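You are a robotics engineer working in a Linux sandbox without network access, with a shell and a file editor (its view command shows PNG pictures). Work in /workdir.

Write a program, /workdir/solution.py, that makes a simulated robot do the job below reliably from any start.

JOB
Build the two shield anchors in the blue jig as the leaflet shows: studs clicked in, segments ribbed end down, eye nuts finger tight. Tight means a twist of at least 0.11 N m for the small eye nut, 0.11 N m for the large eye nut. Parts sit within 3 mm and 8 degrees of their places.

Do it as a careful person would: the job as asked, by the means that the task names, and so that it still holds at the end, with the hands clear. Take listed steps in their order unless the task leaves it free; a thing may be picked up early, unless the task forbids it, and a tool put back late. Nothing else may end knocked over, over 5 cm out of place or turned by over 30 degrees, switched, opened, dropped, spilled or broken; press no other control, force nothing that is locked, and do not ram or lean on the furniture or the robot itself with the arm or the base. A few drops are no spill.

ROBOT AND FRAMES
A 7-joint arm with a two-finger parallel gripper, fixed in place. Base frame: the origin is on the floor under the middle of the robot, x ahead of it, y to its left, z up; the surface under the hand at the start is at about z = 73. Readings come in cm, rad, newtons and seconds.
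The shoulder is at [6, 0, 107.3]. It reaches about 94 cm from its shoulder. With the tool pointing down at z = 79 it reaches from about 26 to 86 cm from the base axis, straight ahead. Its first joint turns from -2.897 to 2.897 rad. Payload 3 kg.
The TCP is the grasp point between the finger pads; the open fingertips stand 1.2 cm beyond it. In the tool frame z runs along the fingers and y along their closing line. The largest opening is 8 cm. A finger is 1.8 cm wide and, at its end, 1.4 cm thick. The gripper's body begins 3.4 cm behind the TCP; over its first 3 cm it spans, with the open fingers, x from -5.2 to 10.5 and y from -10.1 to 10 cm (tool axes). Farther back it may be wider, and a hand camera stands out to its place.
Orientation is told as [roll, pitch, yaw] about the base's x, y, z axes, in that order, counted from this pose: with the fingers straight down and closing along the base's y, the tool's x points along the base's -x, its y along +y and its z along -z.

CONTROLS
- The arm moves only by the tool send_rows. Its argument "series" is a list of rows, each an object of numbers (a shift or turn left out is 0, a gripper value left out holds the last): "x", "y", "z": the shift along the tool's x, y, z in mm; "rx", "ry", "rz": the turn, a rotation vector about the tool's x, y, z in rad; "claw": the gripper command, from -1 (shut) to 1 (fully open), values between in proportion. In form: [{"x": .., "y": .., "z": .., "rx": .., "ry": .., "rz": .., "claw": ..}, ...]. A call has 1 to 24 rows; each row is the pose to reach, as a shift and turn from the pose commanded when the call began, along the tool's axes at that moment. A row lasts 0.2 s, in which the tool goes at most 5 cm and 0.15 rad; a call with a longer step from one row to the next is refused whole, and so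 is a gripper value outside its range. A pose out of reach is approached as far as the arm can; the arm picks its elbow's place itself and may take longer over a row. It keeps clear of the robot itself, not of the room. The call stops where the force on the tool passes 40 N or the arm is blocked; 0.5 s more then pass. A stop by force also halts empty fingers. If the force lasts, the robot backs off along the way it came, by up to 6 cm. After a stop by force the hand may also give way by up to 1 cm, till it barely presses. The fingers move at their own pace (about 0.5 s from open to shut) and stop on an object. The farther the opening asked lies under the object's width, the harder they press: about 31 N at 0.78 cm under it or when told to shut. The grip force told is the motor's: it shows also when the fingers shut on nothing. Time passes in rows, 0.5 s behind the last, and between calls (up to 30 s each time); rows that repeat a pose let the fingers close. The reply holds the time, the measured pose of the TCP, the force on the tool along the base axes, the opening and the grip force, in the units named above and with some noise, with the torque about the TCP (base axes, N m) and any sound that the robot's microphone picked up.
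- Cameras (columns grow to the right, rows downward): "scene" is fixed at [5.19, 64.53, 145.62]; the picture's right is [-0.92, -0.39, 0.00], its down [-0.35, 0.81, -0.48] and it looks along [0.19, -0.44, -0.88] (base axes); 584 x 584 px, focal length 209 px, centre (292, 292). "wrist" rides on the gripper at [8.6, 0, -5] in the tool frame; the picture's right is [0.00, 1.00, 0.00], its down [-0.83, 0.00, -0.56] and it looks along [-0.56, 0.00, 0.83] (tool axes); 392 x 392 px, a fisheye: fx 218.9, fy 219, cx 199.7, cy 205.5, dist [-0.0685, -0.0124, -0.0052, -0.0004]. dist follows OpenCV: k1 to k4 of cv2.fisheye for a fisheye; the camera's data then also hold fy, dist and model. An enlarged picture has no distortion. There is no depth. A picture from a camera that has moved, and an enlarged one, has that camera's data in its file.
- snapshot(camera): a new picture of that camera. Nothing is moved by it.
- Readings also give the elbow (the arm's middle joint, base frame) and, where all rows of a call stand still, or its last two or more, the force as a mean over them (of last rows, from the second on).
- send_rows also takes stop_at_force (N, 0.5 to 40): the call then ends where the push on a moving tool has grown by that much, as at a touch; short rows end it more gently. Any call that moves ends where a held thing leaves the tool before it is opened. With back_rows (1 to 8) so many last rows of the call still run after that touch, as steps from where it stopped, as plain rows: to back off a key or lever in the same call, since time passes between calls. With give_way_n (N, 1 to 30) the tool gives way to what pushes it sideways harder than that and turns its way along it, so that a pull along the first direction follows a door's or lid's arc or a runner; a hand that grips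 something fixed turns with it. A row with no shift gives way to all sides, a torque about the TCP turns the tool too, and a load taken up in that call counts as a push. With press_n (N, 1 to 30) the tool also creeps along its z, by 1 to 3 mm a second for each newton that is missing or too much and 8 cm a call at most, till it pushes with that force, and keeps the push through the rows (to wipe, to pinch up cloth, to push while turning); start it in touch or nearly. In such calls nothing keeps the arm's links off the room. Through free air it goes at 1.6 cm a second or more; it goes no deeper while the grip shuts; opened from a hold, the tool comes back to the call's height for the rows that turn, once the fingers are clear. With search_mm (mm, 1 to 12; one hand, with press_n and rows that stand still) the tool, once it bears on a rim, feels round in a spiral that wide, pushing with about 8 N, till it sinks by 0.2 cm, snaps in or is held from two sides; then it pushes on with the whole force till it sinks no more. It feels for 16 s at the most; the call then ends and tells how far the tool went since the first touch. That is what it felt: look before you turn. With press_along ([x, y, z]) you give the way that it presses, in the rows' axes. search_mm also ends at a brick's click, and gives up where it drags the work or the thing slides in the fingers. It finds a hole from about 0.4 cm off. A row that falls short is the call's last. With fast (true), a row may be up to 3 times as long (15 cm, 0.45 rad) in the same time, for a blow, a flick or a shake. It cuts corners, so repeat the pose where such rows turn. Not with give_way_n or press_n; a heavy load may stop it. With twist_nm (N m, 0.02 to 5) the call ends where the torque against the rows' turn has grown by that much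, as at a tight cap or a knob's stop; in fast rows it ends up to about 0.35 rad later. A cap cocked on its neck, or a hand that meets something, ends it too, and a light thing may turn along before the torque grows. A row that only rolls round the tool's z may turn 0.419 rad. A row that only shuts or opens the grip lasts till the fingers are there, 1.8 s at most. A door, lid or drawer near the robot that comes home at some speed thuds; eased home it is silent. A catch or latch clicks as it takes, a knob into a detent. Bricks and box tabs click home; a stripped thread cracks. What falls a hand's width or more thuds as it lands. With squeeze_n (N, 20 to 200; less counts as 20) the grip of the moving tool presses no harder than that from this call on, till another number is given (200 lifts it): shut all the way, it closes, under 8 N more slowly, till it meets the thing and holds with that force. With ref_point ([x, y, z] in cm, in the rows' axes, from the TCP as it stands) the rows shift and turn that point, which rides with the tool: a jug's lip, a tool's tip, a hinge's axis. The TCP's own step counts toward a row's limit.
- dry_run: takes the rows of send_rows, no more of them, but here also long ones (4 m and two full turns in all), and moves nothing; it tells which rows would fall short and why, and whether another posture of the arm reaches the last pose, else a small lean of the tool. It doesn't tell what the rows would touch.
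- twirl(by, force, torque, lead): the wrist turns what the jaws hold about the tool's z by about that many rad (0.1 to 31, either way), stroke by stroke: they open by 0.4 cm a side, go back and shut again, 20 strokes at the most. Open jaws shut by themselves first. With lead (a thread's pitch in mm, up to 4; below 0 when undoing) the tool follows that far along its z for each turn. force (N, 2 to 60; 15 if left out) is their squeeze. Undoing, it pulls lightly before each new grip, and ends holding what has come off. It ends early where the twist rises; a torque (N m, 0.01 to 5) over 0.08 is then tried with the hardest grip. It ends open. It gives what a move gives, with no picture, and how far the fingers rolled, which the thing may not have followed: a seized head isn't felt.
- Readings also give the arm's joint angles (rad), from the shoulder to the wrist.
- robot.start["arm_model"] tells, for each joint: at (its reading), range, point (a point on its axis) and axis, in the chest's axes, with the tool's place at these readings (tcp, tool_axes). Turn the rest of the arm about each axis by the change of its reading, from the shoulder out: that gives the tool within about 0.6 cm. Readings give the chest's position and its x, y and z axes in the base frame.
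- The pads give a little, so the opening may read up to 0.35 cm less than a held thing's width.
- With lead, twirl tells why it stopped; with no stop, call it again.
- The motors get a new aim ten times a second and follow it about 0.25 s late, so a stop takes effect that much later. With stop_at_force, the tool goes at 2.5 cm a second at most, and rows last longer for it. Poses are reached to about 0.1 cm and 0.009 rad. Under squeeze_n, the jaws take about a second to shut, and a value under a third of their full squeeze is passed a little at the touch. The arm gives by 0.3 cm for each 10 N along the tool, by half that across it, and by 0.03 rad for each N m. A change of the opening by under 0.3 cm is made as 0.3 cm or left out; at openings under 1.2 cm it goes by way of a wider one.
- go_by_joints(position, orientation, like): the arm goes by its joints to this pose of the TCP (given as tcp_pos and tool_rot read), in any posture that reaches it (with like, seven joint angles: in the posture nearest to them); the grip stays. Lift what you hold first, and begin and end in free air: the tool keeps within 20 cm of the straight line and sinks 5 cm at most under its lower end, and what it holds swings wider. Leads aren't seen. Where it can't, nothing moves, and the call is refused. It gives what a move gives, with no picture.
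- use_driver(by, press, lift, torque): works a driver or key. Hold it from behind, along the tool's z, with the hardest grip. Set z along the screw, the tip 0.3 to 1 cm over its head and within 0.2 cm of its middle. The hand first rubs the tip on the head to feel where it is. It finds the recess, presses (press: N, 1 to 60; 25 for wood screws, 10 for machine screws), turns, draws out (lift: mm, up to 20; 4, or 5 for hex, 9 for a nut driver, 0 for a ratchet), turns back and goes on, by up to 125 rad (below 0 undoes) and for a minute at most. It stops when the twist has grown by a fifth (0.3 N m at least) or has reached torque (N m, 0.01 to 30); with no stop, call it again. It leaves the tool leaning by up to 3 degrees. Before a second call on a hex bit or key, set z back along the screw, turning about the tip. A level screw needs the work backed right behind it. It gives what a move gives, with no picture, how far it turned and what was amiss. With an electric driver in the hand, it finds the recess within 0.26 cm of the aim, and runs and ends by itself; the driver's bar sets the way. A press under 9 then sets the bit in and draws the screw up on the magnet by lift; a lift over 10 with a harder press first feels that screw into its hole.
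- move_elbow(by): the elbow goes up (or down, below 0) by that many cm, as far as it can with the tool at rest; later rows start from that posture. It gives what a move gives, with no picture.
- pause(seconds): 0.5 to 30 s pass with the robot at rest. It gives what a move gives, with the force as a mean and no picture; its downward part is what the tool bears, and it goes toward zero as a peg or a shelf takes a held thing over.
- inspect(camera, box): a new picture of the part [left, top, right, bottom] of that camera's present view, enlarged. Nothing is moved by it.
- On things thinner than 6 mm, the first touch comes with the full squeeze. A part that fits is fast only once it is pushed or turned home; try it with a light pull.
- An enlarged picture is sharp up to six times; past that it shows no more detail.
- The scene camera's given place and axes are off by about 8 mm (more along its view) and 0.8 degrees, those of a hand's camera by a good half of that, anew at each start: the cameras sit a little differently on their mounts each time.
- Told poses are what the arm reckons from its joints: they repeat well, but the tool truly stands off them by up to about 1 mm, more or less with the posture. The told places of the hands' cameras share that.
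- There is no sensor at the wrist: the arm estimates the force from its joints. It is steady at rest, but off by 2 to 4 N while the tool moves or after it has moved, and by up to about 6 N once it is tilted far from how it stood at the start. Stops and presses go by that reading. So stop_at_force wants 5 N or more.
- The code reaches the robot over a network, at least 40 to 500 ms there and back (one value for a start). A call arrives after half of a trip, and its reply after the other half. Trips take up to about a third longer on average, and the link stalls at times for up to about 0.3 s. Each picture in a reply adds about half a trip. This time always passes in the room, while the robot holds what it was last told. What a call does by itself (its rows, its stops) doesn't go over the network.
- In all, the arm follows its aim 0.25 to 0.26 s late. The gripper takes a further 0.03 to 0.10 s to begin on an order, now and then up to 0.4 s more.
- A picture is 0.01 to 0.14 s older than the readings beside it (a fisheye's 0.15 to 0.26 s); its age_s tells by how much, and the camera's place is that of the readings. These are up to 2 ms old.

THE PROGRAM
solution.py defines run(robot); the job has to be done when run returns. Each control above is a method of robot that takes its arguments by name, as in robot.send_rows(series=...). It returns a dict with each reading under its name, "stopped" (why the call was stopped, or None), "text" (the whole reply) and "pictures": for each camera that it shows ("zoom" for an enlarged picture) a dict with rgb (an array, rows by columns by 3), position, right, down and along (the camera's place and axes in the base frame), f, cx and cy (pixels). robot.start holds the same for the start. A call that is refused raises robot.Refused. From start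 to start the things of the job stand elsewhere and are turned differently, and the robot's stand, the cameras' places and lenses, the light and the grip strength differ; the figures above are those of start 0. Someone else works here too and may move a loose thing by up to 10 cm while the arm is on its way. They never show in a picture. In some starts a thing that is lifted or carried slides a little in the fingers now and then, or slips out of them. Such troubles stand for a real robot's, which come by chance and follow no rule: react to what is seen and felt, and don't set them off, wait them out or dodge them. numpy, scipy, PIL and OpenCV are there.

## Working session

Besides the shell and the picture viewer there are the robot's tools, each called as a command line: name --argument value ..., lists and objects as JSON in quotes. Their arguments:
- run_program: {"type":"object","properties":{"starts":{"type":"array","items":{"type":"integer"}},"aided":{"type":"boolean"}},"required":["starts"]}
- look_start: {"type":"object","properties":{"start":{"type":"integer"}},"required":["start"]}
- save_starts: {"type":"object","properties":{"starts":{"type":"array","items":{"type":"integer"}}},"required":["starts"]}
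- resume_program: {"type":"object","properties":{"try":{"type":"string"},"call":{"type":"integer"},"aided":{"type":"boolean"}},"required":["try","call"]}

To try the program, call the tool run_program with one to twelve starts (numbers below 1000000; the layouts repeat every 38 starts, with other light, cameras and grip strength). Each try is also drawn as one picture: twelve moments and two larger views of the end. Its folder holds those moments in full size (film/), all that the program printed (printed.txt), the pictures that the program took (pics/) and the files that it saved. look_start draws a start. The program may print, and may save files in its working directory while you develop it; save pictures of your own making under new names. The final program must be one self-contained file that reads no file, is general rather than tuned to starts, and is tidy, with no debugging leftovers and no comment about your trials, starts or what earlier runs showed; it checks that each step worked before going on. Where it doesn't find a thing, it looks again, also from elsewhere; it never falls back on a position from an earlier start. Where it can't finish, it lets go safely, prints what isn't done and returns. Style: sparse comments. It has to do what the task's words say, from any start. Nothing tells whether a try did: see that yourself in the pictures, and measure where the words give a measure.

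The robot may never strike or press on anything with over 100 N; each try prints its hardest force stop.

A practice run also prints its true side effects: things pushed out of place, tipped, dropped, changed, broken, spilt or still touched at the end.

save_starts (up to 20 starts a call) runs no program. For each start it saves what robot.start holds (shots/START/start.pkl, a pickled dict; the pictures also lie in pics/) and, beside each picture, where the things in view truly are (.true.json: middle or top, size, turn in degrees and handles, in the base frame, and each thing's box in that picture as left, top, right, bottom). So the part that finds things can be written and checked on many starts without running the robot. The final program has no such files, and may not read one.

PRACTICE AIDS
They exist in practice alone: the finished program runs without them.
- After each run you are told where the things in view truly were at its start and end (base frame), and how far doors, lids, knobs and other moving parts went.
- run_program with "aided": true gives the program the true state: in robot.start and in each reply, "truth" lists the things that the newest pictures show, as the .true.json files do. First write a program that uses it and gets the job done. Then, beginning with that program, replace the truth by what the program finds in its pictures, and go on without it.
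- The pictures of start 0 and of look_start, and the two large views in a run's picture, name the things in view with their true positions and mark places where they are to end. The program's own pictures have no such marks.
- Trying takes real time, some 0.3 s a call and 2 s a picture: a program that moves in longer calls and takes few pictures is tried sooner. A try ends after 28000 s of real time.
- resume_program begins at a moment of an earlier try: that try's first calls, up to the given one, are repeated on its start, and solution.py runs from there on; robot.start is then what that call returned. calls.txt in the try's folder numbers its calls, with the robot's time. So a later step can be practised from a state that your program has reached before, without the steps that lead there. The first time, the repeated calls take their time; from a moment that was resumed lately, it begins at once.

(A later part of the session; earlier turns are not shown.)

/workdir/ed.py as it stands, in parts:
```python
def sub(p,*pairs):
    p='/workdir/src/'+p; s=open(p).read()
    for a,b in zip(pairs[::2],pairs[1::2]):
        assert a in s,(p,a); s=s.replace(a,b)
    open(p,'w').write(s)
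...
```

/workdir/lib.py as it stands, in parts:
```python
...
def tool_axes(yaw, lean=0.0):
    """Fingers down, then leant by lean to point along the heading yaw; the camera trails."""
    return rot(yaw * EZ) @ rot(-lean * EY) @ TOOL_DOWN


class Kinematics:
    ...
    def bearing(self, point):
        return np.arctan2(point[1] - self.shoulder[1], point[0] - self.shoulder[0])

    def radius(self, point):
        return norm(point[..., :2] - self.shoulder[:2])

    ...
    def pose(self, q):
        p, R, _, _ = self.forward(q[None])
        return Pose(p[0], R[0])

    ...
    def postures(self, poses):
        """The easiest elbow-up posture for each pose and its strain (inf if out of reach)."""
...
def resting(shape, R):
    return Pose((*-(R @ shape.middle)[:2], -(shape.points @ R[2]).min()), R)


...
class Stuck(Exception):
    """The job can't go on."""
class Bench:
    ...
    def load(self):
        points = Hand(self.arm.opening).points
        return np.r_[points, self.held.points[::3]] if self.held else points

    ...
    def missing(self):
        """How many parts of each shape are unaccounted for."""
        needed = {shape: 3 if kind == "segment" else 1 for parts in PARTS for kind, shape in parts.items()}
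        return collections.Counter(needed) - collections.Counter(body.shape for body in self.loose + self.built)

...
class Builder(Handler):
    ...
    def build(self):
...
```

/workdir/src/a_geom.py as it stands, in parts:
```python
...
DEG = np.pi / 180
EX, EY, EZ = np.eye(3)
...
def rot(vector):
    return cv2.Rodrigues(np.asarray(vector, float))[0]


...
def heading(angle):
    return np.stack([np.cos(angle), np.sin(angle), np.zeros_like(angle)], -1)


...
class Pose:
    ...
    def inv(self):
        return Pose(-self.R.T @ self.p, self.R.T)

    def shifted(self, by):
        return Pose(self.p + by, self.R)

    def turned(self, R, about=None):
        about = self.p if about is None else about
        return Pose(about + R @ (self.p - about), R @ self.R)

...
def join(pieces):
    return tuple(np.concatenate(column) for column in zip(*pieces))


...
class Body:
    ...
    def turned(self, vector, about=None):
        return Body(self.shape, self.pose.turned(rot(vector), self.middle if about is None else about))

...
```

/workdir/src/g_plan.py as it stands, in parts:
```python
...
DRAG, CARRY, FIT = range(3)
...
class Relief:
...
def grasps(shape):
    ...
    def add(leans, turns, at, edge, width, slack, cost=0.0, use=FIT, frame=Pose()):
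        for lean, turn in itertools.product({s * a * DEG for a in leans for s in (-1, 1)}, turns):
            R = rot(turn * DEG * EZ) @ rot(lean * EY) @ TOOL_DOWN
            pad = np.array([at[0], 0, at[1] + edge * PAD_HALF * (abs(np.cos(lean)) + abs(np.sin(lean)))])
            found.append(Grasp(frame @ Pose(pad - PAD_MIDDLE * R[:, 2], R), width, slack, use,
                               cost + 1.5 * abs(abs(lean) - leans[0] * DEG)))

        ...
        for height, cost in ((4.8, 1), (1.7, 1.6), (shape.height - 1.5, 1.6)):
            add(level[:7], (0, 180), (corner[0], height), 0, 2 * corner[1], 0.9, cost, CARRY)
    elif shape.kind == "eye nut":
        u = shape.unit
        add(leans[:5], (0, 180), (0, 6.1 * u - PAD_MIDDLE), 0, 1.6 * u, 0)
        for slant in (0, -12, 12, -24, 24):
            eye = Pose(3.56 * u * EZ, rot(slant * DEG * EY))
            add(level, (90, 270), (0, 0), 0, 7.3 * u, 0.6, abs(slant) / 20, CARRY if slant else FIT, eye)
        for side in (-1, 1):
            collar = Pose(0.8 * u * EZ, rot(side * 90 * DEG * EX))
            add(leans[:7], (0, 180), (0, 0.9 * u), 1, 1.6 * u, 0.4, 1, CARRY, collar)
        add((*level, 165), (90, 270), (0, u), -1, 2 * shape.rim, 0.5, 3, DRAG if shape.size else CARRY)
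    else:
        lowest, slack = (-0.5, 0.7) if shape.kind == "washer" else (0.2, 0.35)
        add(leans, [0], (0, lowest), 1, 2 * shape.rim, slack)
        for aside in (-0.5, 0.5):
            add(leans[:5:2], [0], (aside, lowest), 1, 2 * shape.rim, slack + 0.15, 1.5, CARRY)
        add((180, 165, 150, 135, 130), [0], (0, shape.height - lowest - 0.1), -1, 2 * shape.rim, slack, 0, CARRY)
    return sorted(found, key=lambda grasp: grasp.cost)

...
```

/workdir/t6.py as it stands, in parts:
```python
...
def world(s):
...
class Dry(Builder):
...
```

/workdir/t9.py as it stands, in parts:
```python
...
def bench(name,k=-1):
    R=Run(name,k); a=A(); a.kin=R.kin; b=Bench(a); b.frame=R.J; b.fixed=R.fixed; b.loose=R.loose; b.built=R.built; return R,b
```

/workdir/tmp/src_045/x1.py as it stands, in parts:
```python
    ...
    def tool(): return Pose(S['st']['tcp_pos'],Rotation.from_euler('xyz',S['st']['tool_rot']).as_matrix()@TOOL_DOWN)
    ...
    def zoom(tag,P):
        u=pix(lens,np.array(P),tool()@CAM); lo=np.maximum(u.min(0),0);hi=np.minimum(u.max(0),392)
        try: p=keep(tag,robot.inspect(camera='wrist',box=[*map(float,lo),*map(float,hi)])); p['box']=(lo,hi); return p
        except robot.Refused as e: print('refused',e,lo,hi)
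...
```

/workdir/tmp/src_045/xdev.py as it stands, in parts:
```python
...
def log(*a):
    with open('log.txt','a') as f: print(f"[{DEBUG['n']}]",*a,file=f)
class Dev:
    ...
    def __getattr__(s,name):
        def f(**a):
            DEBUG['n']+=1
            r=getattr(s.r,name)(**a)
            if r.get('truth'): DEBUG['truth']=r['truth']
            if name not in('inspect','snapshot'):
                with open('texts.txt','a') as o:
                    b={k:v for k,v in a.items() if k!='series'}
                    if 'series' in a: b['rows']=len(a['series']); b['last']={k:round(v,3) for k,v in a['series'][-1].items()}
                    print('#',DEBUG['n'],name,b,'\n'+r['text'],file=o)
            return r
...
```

View /workdir/tmp/a.png

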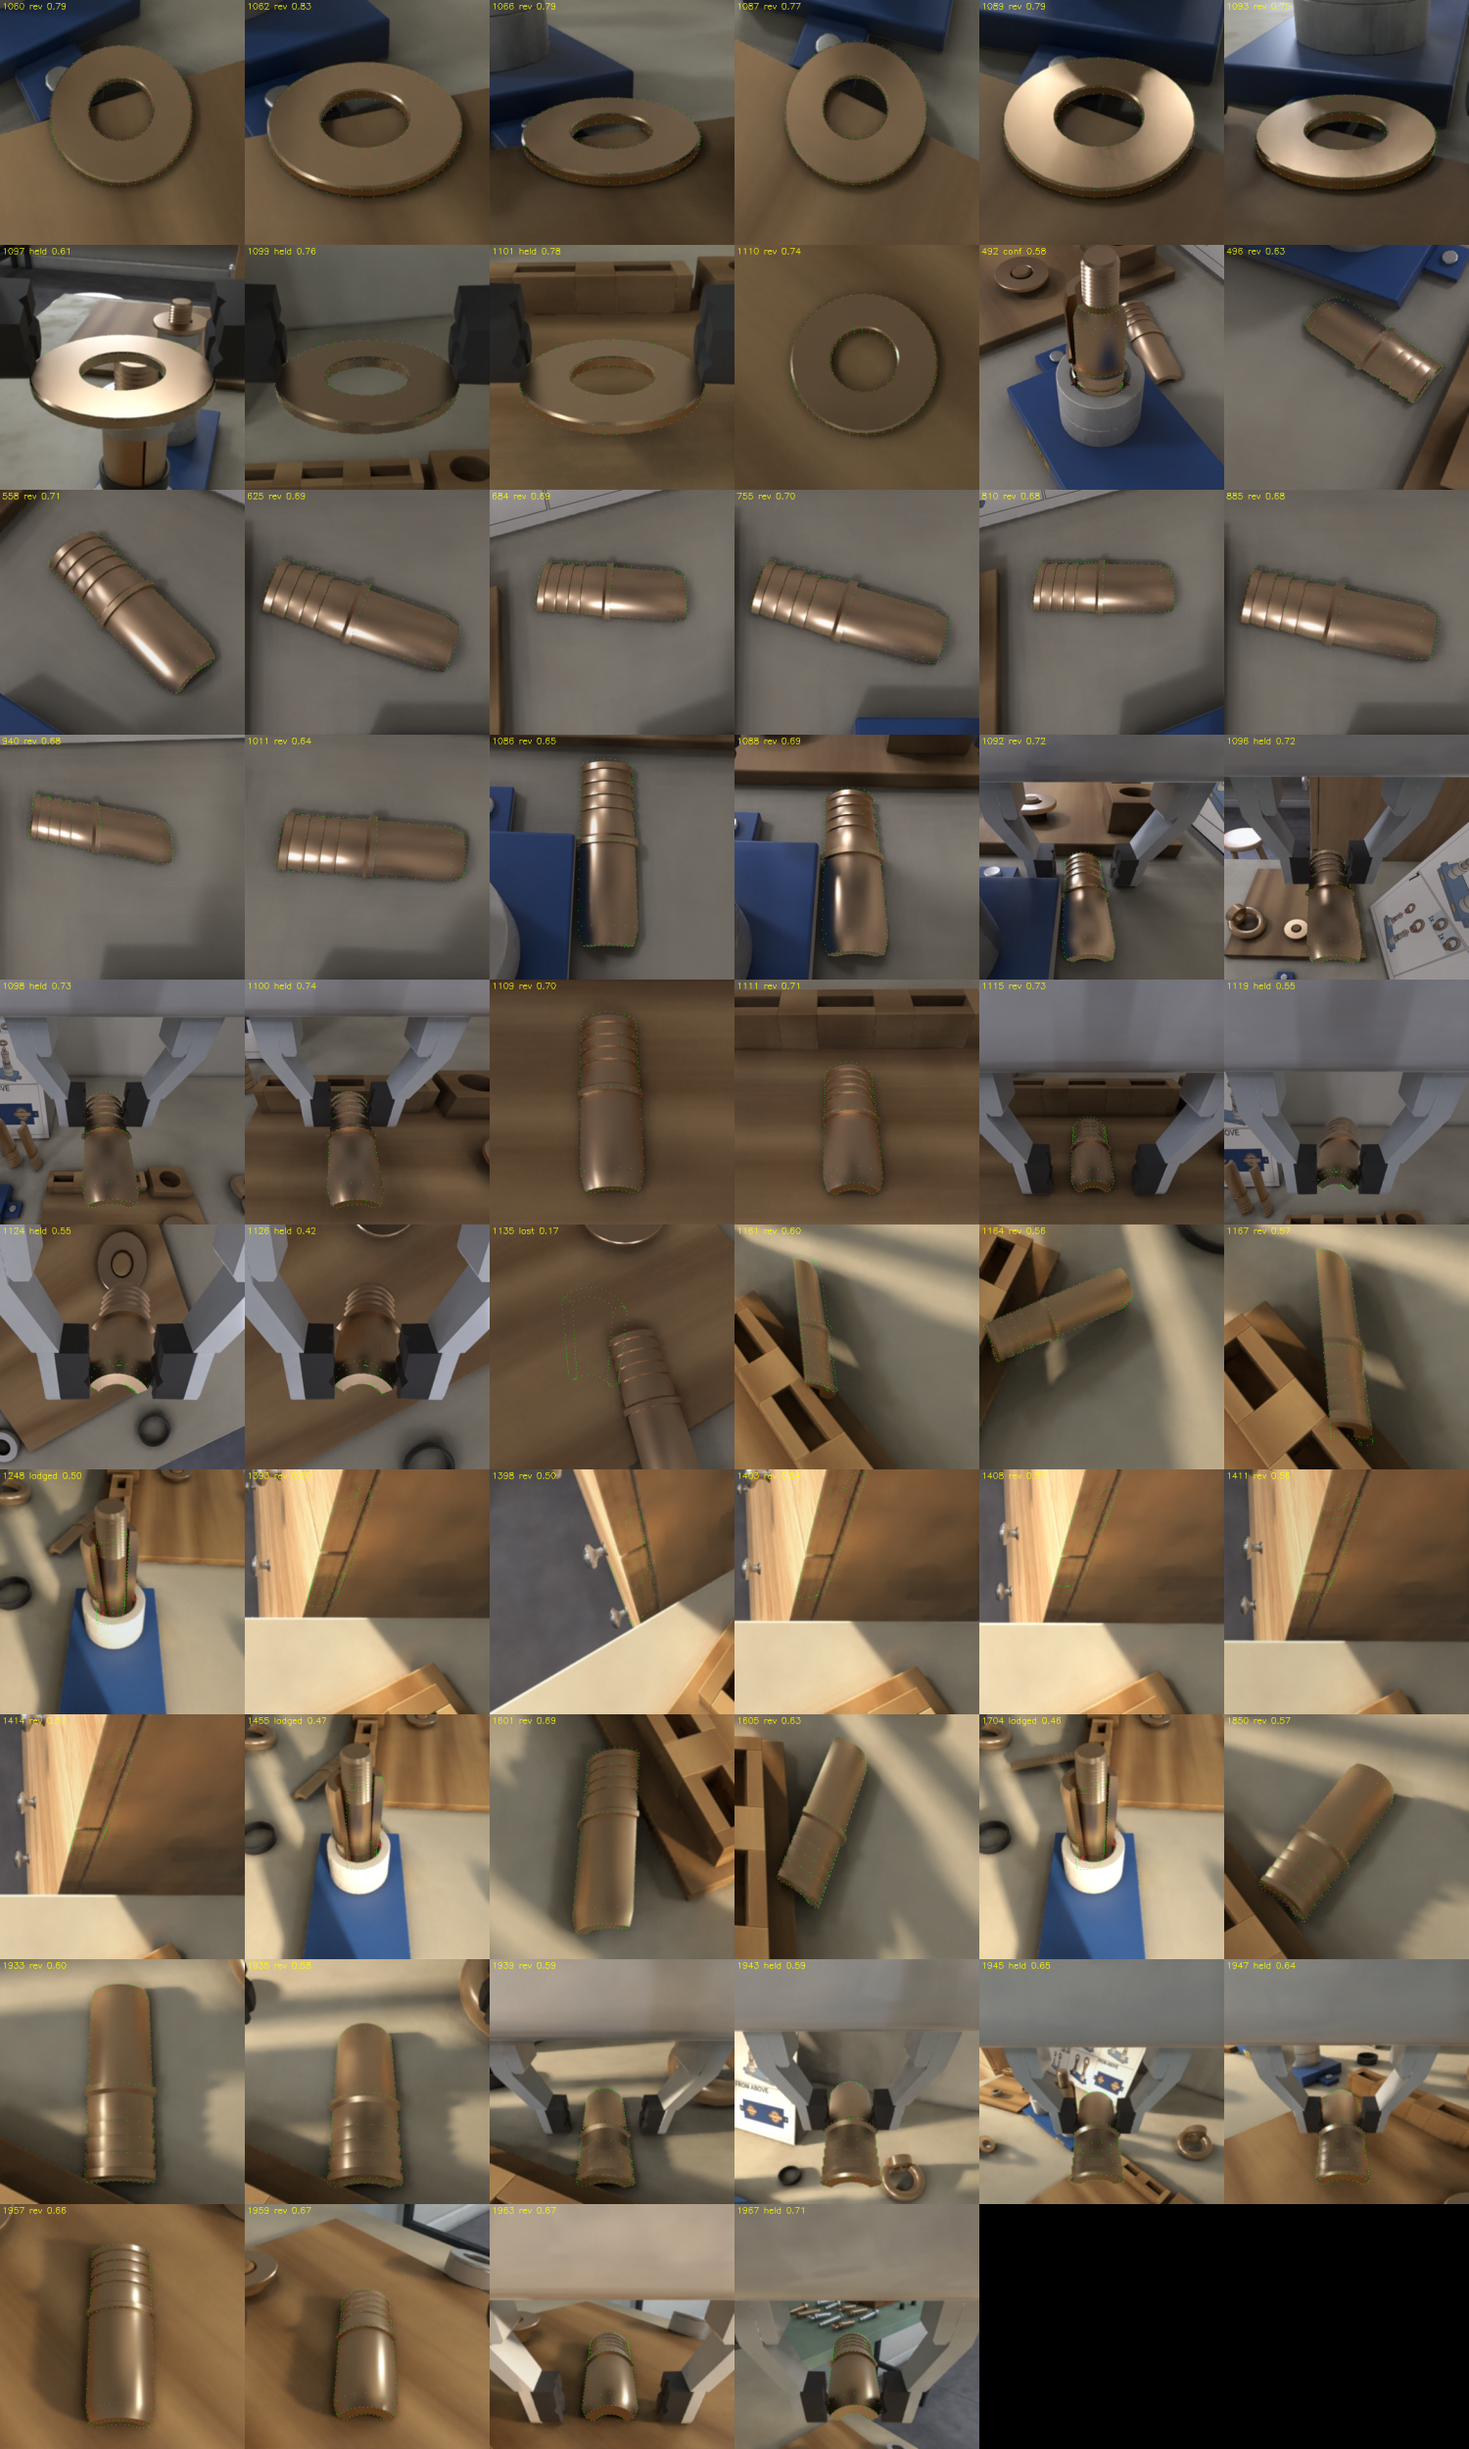

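```bash
cd /workdir && export OMP_NUM_THREADS=1 && python - <<'E'
from t9 import *
R,b=bench('038_start58',0); kin=b.kin
for lim in(.62,.5):
  kin.low[3]=lim
  for cam in(0,90,180):
    out=[]
    for lean in (0,15,22,30,38,45,60):
        rs=np.arange(70,100,.25); a=1.2; P=[Pose(np.r_[(kin.shoulder+r*heading(a))[:2],74.6],tool_axes(a,lean*DEG)@rot(cam*DEG*EZ)) for r in rs]
        s=kin.postures(P)[1]; out.append((lean,float(rs[np.isfinite(s)].max()) if np.isfinite(s).any() else 0))
    print(lim,cam,out)
L=sorted([(round(float(k.radius(t.middle)),1),s,t.shape.name) for s in range(38) for J,T,k,_ in [world(s)] for t in T])[::-1]; print(L[:14])
E
python - <<'E'
import json,glob
for f in sorted(glob.glob('/workdir/runs/045_start211/pics/*zoom.json'))[-3:]:
    d=json.load(open(f)); print(f[-13:],d['position'],d['along'],d['right'])
E
ls runs/045_start211; tail -n 8 runs/045_start211/calls.txt
```

```text
0.62 0 [(0, 79.5), (15, 84.0), (22, 85.5), (30, 87.0), (38, 88.0), (45, 88.25), (60, 84.0)]
0.62 90 [(0, 79.5), (15, 84.0), (22, 85.5), (30, 87.0), (38, 88.0), (45, 88.25), (60, 84.0)]
0.62 180 [(0, 79.5), (15, 84.0), (22, 85.5), (30, 87.0), (38, 88.0), (45, 88.25), (60, 84.0)]
0.5 0 [(0, 79.5), (15, 84.0), (22, 85.75), (30, 87.25), (38, 88.0), (45, 88.5), (60, 84.0)]
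0.5 90 [(0, 79.5), (15, 84.0), (22, 85.75), (30, 87.25), (38, 88.0), (45, 88.5), (60, 84.0)]
0.5 180 [(0, 79.5), (15, 84.0), (22, 85.75), (30, 87.25), (38, 88.0), (45, 88.5), (60, 84.0)]
[(89.9, 0, 'large stud'), (88.7, 25, 'large stud'), (88.1, 24, 'large eye nut'), (88.0, 28, 'large segment'), (88.0, 3, 'large segment'), (87.4, 20, 'small eye nut'), (86.8, 18, 'small segment'), (86.7, 10, 'large eye nut'), (86.5, 25, 'small band'), (86.4, 18, 'large segment'), (86.3, 30, 'large eye nut'), (85.8, 32, 'large eye nut'), (84.4, 18, 'small segment'), (84.2, 2, 'large segment')]
531_zoom.json [46.82, 50.61, 83.1] [-0.3778, 0.46, -0.8034] [-0.7806, -0.625, 0.0092]
535_zoom.json [46.92, 50.52, 78.87] [-0.3884, 0.4721, -0.7914] [-0.7764, -0.6302, 0.005]
541_zoom.json [46.82, 50.45, 95.39] [-0.3861, 0.4707, -0.7933] [-0.7759, -0.6308, 0.0034]
calls.txt
film
film.png
pics
printed.txt
solution.py
492 678.4 s go_by_joints
493 679.8 s go_by_joints
494 681.1 s go_by_joints
495 691.6 s send_rows
496 692.6 s send_rows
497 694.0 s send_rows
498 695.3 s send_rows
499 697.6 s go_by_joints
```

```bash
cd /workdir && export OMP_NUM_THREADS=1 && cat > tmp/e.py <<'E'
from ed import *
sub('g_plan.py','''        for side in (-1, 1):
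            collar = Pose(0.8 * u * EZ, rot(side * 90 * DEG * EX))
            add(leans[:7], (0, 180), (0, 0.9 * u), 1, 1.6 * u, 0.4, 1, CARRY, collar)
''','''        for side, skew in itertools.product((-1, 1), (0, -14, 14)):
            collar = Pose(0.8 * u * EZ, rot(side * 90 * DEG * EX))
            add(leans[:7], (skew, 180 + skew), (0, 0.9 * u), 1, 1.6 * u, 0.4, 1 + abs(skew) / 7, CARRY, collar)
        for side, yaw in itertools.product((-1, 1), range(-48, 49, 16)):
            lying = resting(shape, rot(yaw * DEG * EZ) @ rot(side * 106 * DEG * EX))
            left, *_, right = sorted(lying(shape.points) * (1, 1, 0), key=lambda point: point[1])
            if right[1] - left[1] < 7:
                between = lying.inv() @ Pose((left + right) / 2)
                add(leans[:7:2], (0, 180), (0, 0.1), 1, right[1] - left[1] - 0.1, 0.3, 2, DRAG, between)
''')
sub('xdev.py','''            r=getattr(s.r,name)(**a)
''','''            try: r=getattr(s.r,name)(**a)
            except s.Refused as e: log('  REFUSED',{k:np.round(v,2).tolist() for k,v in a.items() if k!='series'},str(e)[:60]); raise
''')
E
python tmp/e.py && ./mk.sh && cat > t23.py <<'E'
from t9 import *
# perturbation check of surveyed states
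for name in sys.argv[2:]:
  for seed in range(int(sys.argv[1])):
    R,b=bench(name,0); g=np.random.default_rng(seed)
    if b.missing(): R,b=bench(name,1)
    if b.missing() or b.built: print(name,'incomplete'); break
    d=.25*heading(b.kin.bearing(b.frame.p))+g.normal(0,.12,3)*[1,1,0]; b.kin.points-=d; b.kin.tool=b.kin.tool.shifted(-d)
    b.loose=[Body(p.shape,p.pose.shifted(g.normal(0,.07,3)*[1,1,0])).turned(g.normal(0,.03)*EZ) for p in b.loose]
    B=Dry(b); B.out=[]; t=time.time(); B.TRIES=12
    B.scout.find_furniture=B.scout.find_jig=B.scout.complete=lambda:0; B.recover=lambda e:e.args[0]=='shoved' or (_ for _ in ()).throw(Stuck(e.args[0]))
    try: B.build()
    except Stuck as e: B.out.append(f"!!{e}")
    print(name,round(time.time()-t),' '.join(x if x[:2]!='RE' else x.split('[')[0][3:] for x in B.out),flush=True)
E
timeout 500 python t23.py 5 038_start58
```

```text
038_start58 8 sseg1.4 seye3.8
038_start58 9 sseg1.4 seye5.6
038_start58 8 sseg1.4 seye5.6
038_start58 8 sseg1.3 seye5.5
038_start58 8 sseg1.4 seye5.6
```

run_program --starts '[211,210]'

```text
start 211: the program ran to its end; ended at 1211 s after 842 calls; force stops 0; side effects: none; picture: runs/046_start211/film.png
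truly, at the start (base frame, cm): small shield segment middle [4.0, 76.5, 77.6], turned -43.0 degrees; small shield segment middle [7.6, 73.1, 77.6], turned -43.0 degrees; small shield segment middle [11.3, 69.7, 77.6], turned -43.0 degrees; small spring band middle [21.3, 44.6, 73.5], turned -81.0 degrees; small shield ferrule middle [-3.8, 59.3, 74.5], turned -109.0 degrees; small shield washer middle [9.9, 60.0, 74.8], turned -43.0 degrees; large shield segment middle [35.4, 62.6, 77.3], turned -116.0 degrees; large shield segment middle [48.1, 30.6, 78.2], turned 86.0 degrees; large shield segment middle [62.1, 19.9, 77.3], turned 63.0 degrees; large spring band middle [71.8, 37.4, 73.5], turned -178.0 degrees; large shield ferrule middle [46.4, 53.1, 73.6], turned -130.0 degrees; large shield washer middle [52.5, 22.5, 74.8], turned -44.0 degrees; small cone stud middle [15.7, 65.6, 79.3], turned -43.0 degrees; small eye nut middle [28.7, 73.0, 74.2], turned 154.0 degrees; large cone stud middle [58.5, 27.9, 80.1], turned -44.0 degrees; large eye nut middle [47.1, 17.4, 75.4], turned -33.0 degrees
truly, at the end (base frame, cm): small shield segment middle [28.3, 56.6, 79.7], turned -45.0 degrees; small shield segment middle [27.8, 54.9, 79.7], turned -165.0 degrees; small spring band middle [27.6, 55.8, 80.2], turned -59.0 degrees; large shield segment middle [35.6, 47.0, 80.3], turned 75.0 degrees; large shield segment middle [37.1, 45.5, 80.3], turned -165.0 degrees; large spring band middle [36.8, 46.7, 80.2], turned -152.0 degrees; large shield ferrule middle [36.8, 46.7, 84.2], turned 22.0 degrees; large shield washer middle [36.8, 46.7, 84.9], turned -16.0 degrees; small eye nut middle [27.6, 55.9, 86.9], turned -80.0 degrees; large cone stud middle [36.8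, 46.7, 80.6], turned -16.0 degrees; large eye nut middle [36.8, 46.7, 88.8], turned 74.0 degrees; shield anchor leaflet middle [56.0, 68.8, 86.3], turned -38.0 degrees; small shield parts board middle [4.7, 64.7, 74.3], turned -43.0 degrees
the large ferrule slipped out
Both anchors are built and tight.
real 949 cpu 55 MB 315

start 210: the program ran to its end; ended at 1294 s after 903 calls; force stops 0; side effects: none; picture: runs/046_start210/film.png
truly, at the start (base frame, cm): small shield segment middle [23.2, 79.8, 77.6], turned -50.0 degrees; small shield segment middle [26.4, 76.0, 77.6], turned -50.0 degrees; small shield segment middle [29.7, 72.2, 77.6], turned -50.0 degrees; small spring band middle [32.6, 41.3, 73.5], turned 121.0 degrees; small shield ferrule middle [45.7, 70.2, 73.6], turned -85.0 degrees; small shield washer middle [27.0, 62.8, 74.8], turned -50.0 degrees; large shield segment middle [59.5, 54.2, 77.3], turned 123.0 degrees; large shield segment middle [64.3, 32.0, 78.2], turned -17.0 degrees; large shield segment middle [67.2, 29.5, 78.2], turned -146.0 degrees; large spring band middle [77.2, 17.3, 73.5], turned -9.0 degrees; large shield ferrule middle [64.0, 14.1, 74.3], turned 117.0 degrees; large shield washer middle [68.2, 23.7, 74.8], turned -45.0 degrees; small cone stud middle [33.5, 67.5, 79.3], turned -50.0 degrees; small eye nut middle [38.6, 81.1, 74.2], turned -146.0 degrees; large cone stud middle [74.2, 29.0, 80.1], turned -45.0 degrees; large eye nut middle [46.9, 22.3, 74.5], turned -10.0 degrees
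truly, at the end (base frame, cm): small shield segment middle [42.0, 54.9, 79.7], turned -166.0 degrees; small spring band middle [41.8, 55.9, 80.2], turned 106.0 degrees; small shield washer middle [41.7, 55.9, 83.7], turned -60.0 degrees; large shield segment middle [49.7, 47.0, 80.3], turned 75.0 degrees; large shield segment middle [51.2, 45.5, 80.3], turned -165.0 degrees; large spring band middle [50.9, 46.7, 80.2], turned 2.0 degrees; large shield ferrule middle [51.0, 46.7, 84.2], turned 99.0 degrees; large shield washer middle [50.9, 46.7, 84.9], turned -15.0 degrees; small cone stud middle [41.7, 55.9, 79.8], turned -60.0 degrees; small eye nut middle [41.7, 55.9, 86.9], turned -160.0 degrees; large cone stud middle [50.9, 46.7, 80.6], turned -30.0 degrees; large eye nut middle [50.9, 46.7, 88.8], turned 43.0 degrees; small shield parts board middle [22.5, 68.1, 74.3], turned -50.0 degrees; shield anchor leaflet middle [70.5, 72.5, 86.3], turned -49.0 degrees
the small segment slipped out
Both anchors are built and tight.
real 954 cpu 66 MB 287
```

```bash
cd /workdir; wc -l src/*; cat src/h_bench.py
```

```text
   286 src/a_geom.py
   133 src/b_models.py
    80 src/c_kin.py
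   278 src/d_vision.py
    93 src/e_arm.py
   233 src/f_find.py
   279 src/g_plan.py
   116 src/h_bench.py
   151 src/i_scout.py
   545 src/j_job.py
    76 src/x1.py
    81 src/x2.py
    47 src/xdev.py
    49 src/xlib.py
    98 src/y.py
     3 src/z_survey.txt
    16 src/zdrop.py
    10 src/zres.py
  2574 total


# ---------------------------------------------------------------- the bench

class Lost(Exception):
    """A step went wrong and can be tried again; carries a message and the place to look at."""


class Stuck(Exception):
    """The job can't go on."""


class Bench:
    """What is known about the things on the table, and the arm's ways among them."""

    def __init__(self, arm):
        self.arm, self.kin = arm, arm.kin
        self.frame = Pose((55, 0, TABLE_Z), rot(-90 * DEG * EZ))
        self.fixed, self.loose, self.built, self.refuted = [], [], [], []
        self.held, self.cramped = None, False
        self.planned = None, None

    @property
    def bodies(self):
        return self.fixed + self.loose + self.built

    def planner_with(self, parts):
        return Planner(self.kin, self.frame, self.fixed + parts, self.cramped)

    @property
    def planner(self):
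        state = [self.frame, self.cramped, *self.bodies]
        if self.planned[0] != state:
            self.planned = state, self.planner_with(self.loose + self.built)
        return self.planned[1]

    @property
    def load(self):
        points = Hand(self.arm.opening).points
        return np.r_[points, self.held.points[::3]] if self.held else points

    def on_table(self, points):
        local = self.frame.local(points)[..., :2]
        return np.all(local == np.clip(local, *np.transpose([BENCH_X, BENCH_Y])), -1)

    def around(self, point, but=None):
        return [body for body in self.bodies if body is not but and body.shape.kind not in ("leaflet", "chest")
                and norm(body.middle - point) < body.shape.reach + 9]

    @contextlib.contextmanager
    def minding(self, part):
        """Keeps the hand clear of a part that is not yet known to be there."""
        self.built.append(part)
        try:
            yield
        finally:
            self.built.remove(part)

    def missing(self):
        """How many parts of each shape are unaccounted for."""
        needed = {shape: 3 if kind == "segment" else 1 for parts in PARTS for kind, shape in parts.items()}
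        return collections.Counter(needed) - collections.Counter(body.shape for body in self.loose + self.built)

    def rise(self, extra=0):
        arm = self.arm
        for inward in (0, 0.4):
            lack = extra + self.planner.climb(arm.aim(np.r_[self.load, Planner.FINGERS]))
            way = lack * (EZ - inward * heading(self.kin.bearing(arm.aim.p)))
            if lack < 0.5 or arm.move(arm.aim.shifted(way)) or arm.reply["stopped"]:
                return

    def travel(self, goal, q):
        for extra in (0, 8):
            self.rise(extra)
            postures = self.planner.route(self.arm.q, q, self.load)
            if all(self.leg(start, end, goal if end is q else None) for start, end in zip(postures, postures[1:])):
                return
        raise Stuck(f"the arm was stopped on its way: {self.arm.reply['stopped']}")

    def leg(self, start, end, goal=None):
        self.check_hold()
        change = np.abs(end - start).max()
        if change < 2:
            try:
                arrived = self.arm.swing(goal or self.kin.pose(end), end)
                self.check_hold()
                return arrived
            except self.arm.robot.Refused as refusal:
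                if change < 0.3:
                    raise Lost("the arm found no way", self.arm.tool.p) from refusal
        return self.leg(start, (start + end) / 2) and self.leg((start + end) / 2, end, goal)

    def go(self, poses):
        """Goes to the first of the poses that is in easy reach."""
        q, strain = self.kin.postures(poses)
        costs = strain + 0.25 * np.arange(len(poses)) + self.planner.palm_costs(poses)
        costs[~(self.planner.links_clear(q) & self.planner.fingers_clear(poses))] = np.inf
        for k in np.argsort(costs)[:min(np.isfinite(costs).sum(), 3)]:
            with contextlib.suppress(Lost):
                self.travel(poses[k], q[k])
                return True
        return False

    def look_at(self, centre, radius, distance, sides=(-30, 30), lean=0, facing=None):
        """Pictures of a place from some degrees to either side of a bearing, by default that from the robot."""
        facing, pictures = self.kin.bearing(centre) if facing is None else facing, []
        for side in sorted(sides, key=lambda side: heading(facing + side * DEG) @ self.arm.tool.R[:, 0]):
            axes = [tool_axes(facing + (side + turn) * DEG, (lean + more) * DEG)
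                    for turn in (0, -25, 25, -50, 50) for more in (0, -12, 12, 22)]
            if self.go([self.arm.viewpoint(centre, distance, R) for R in axes]):
                pictures.append(self.arm.look(centre, radius))
        return pictures

    def check_hold(self):
        if self.held and self.arm.empty:
            raise Lost(f"the {self.held.shape.name} slipped out", self.arm.tool.p)
```

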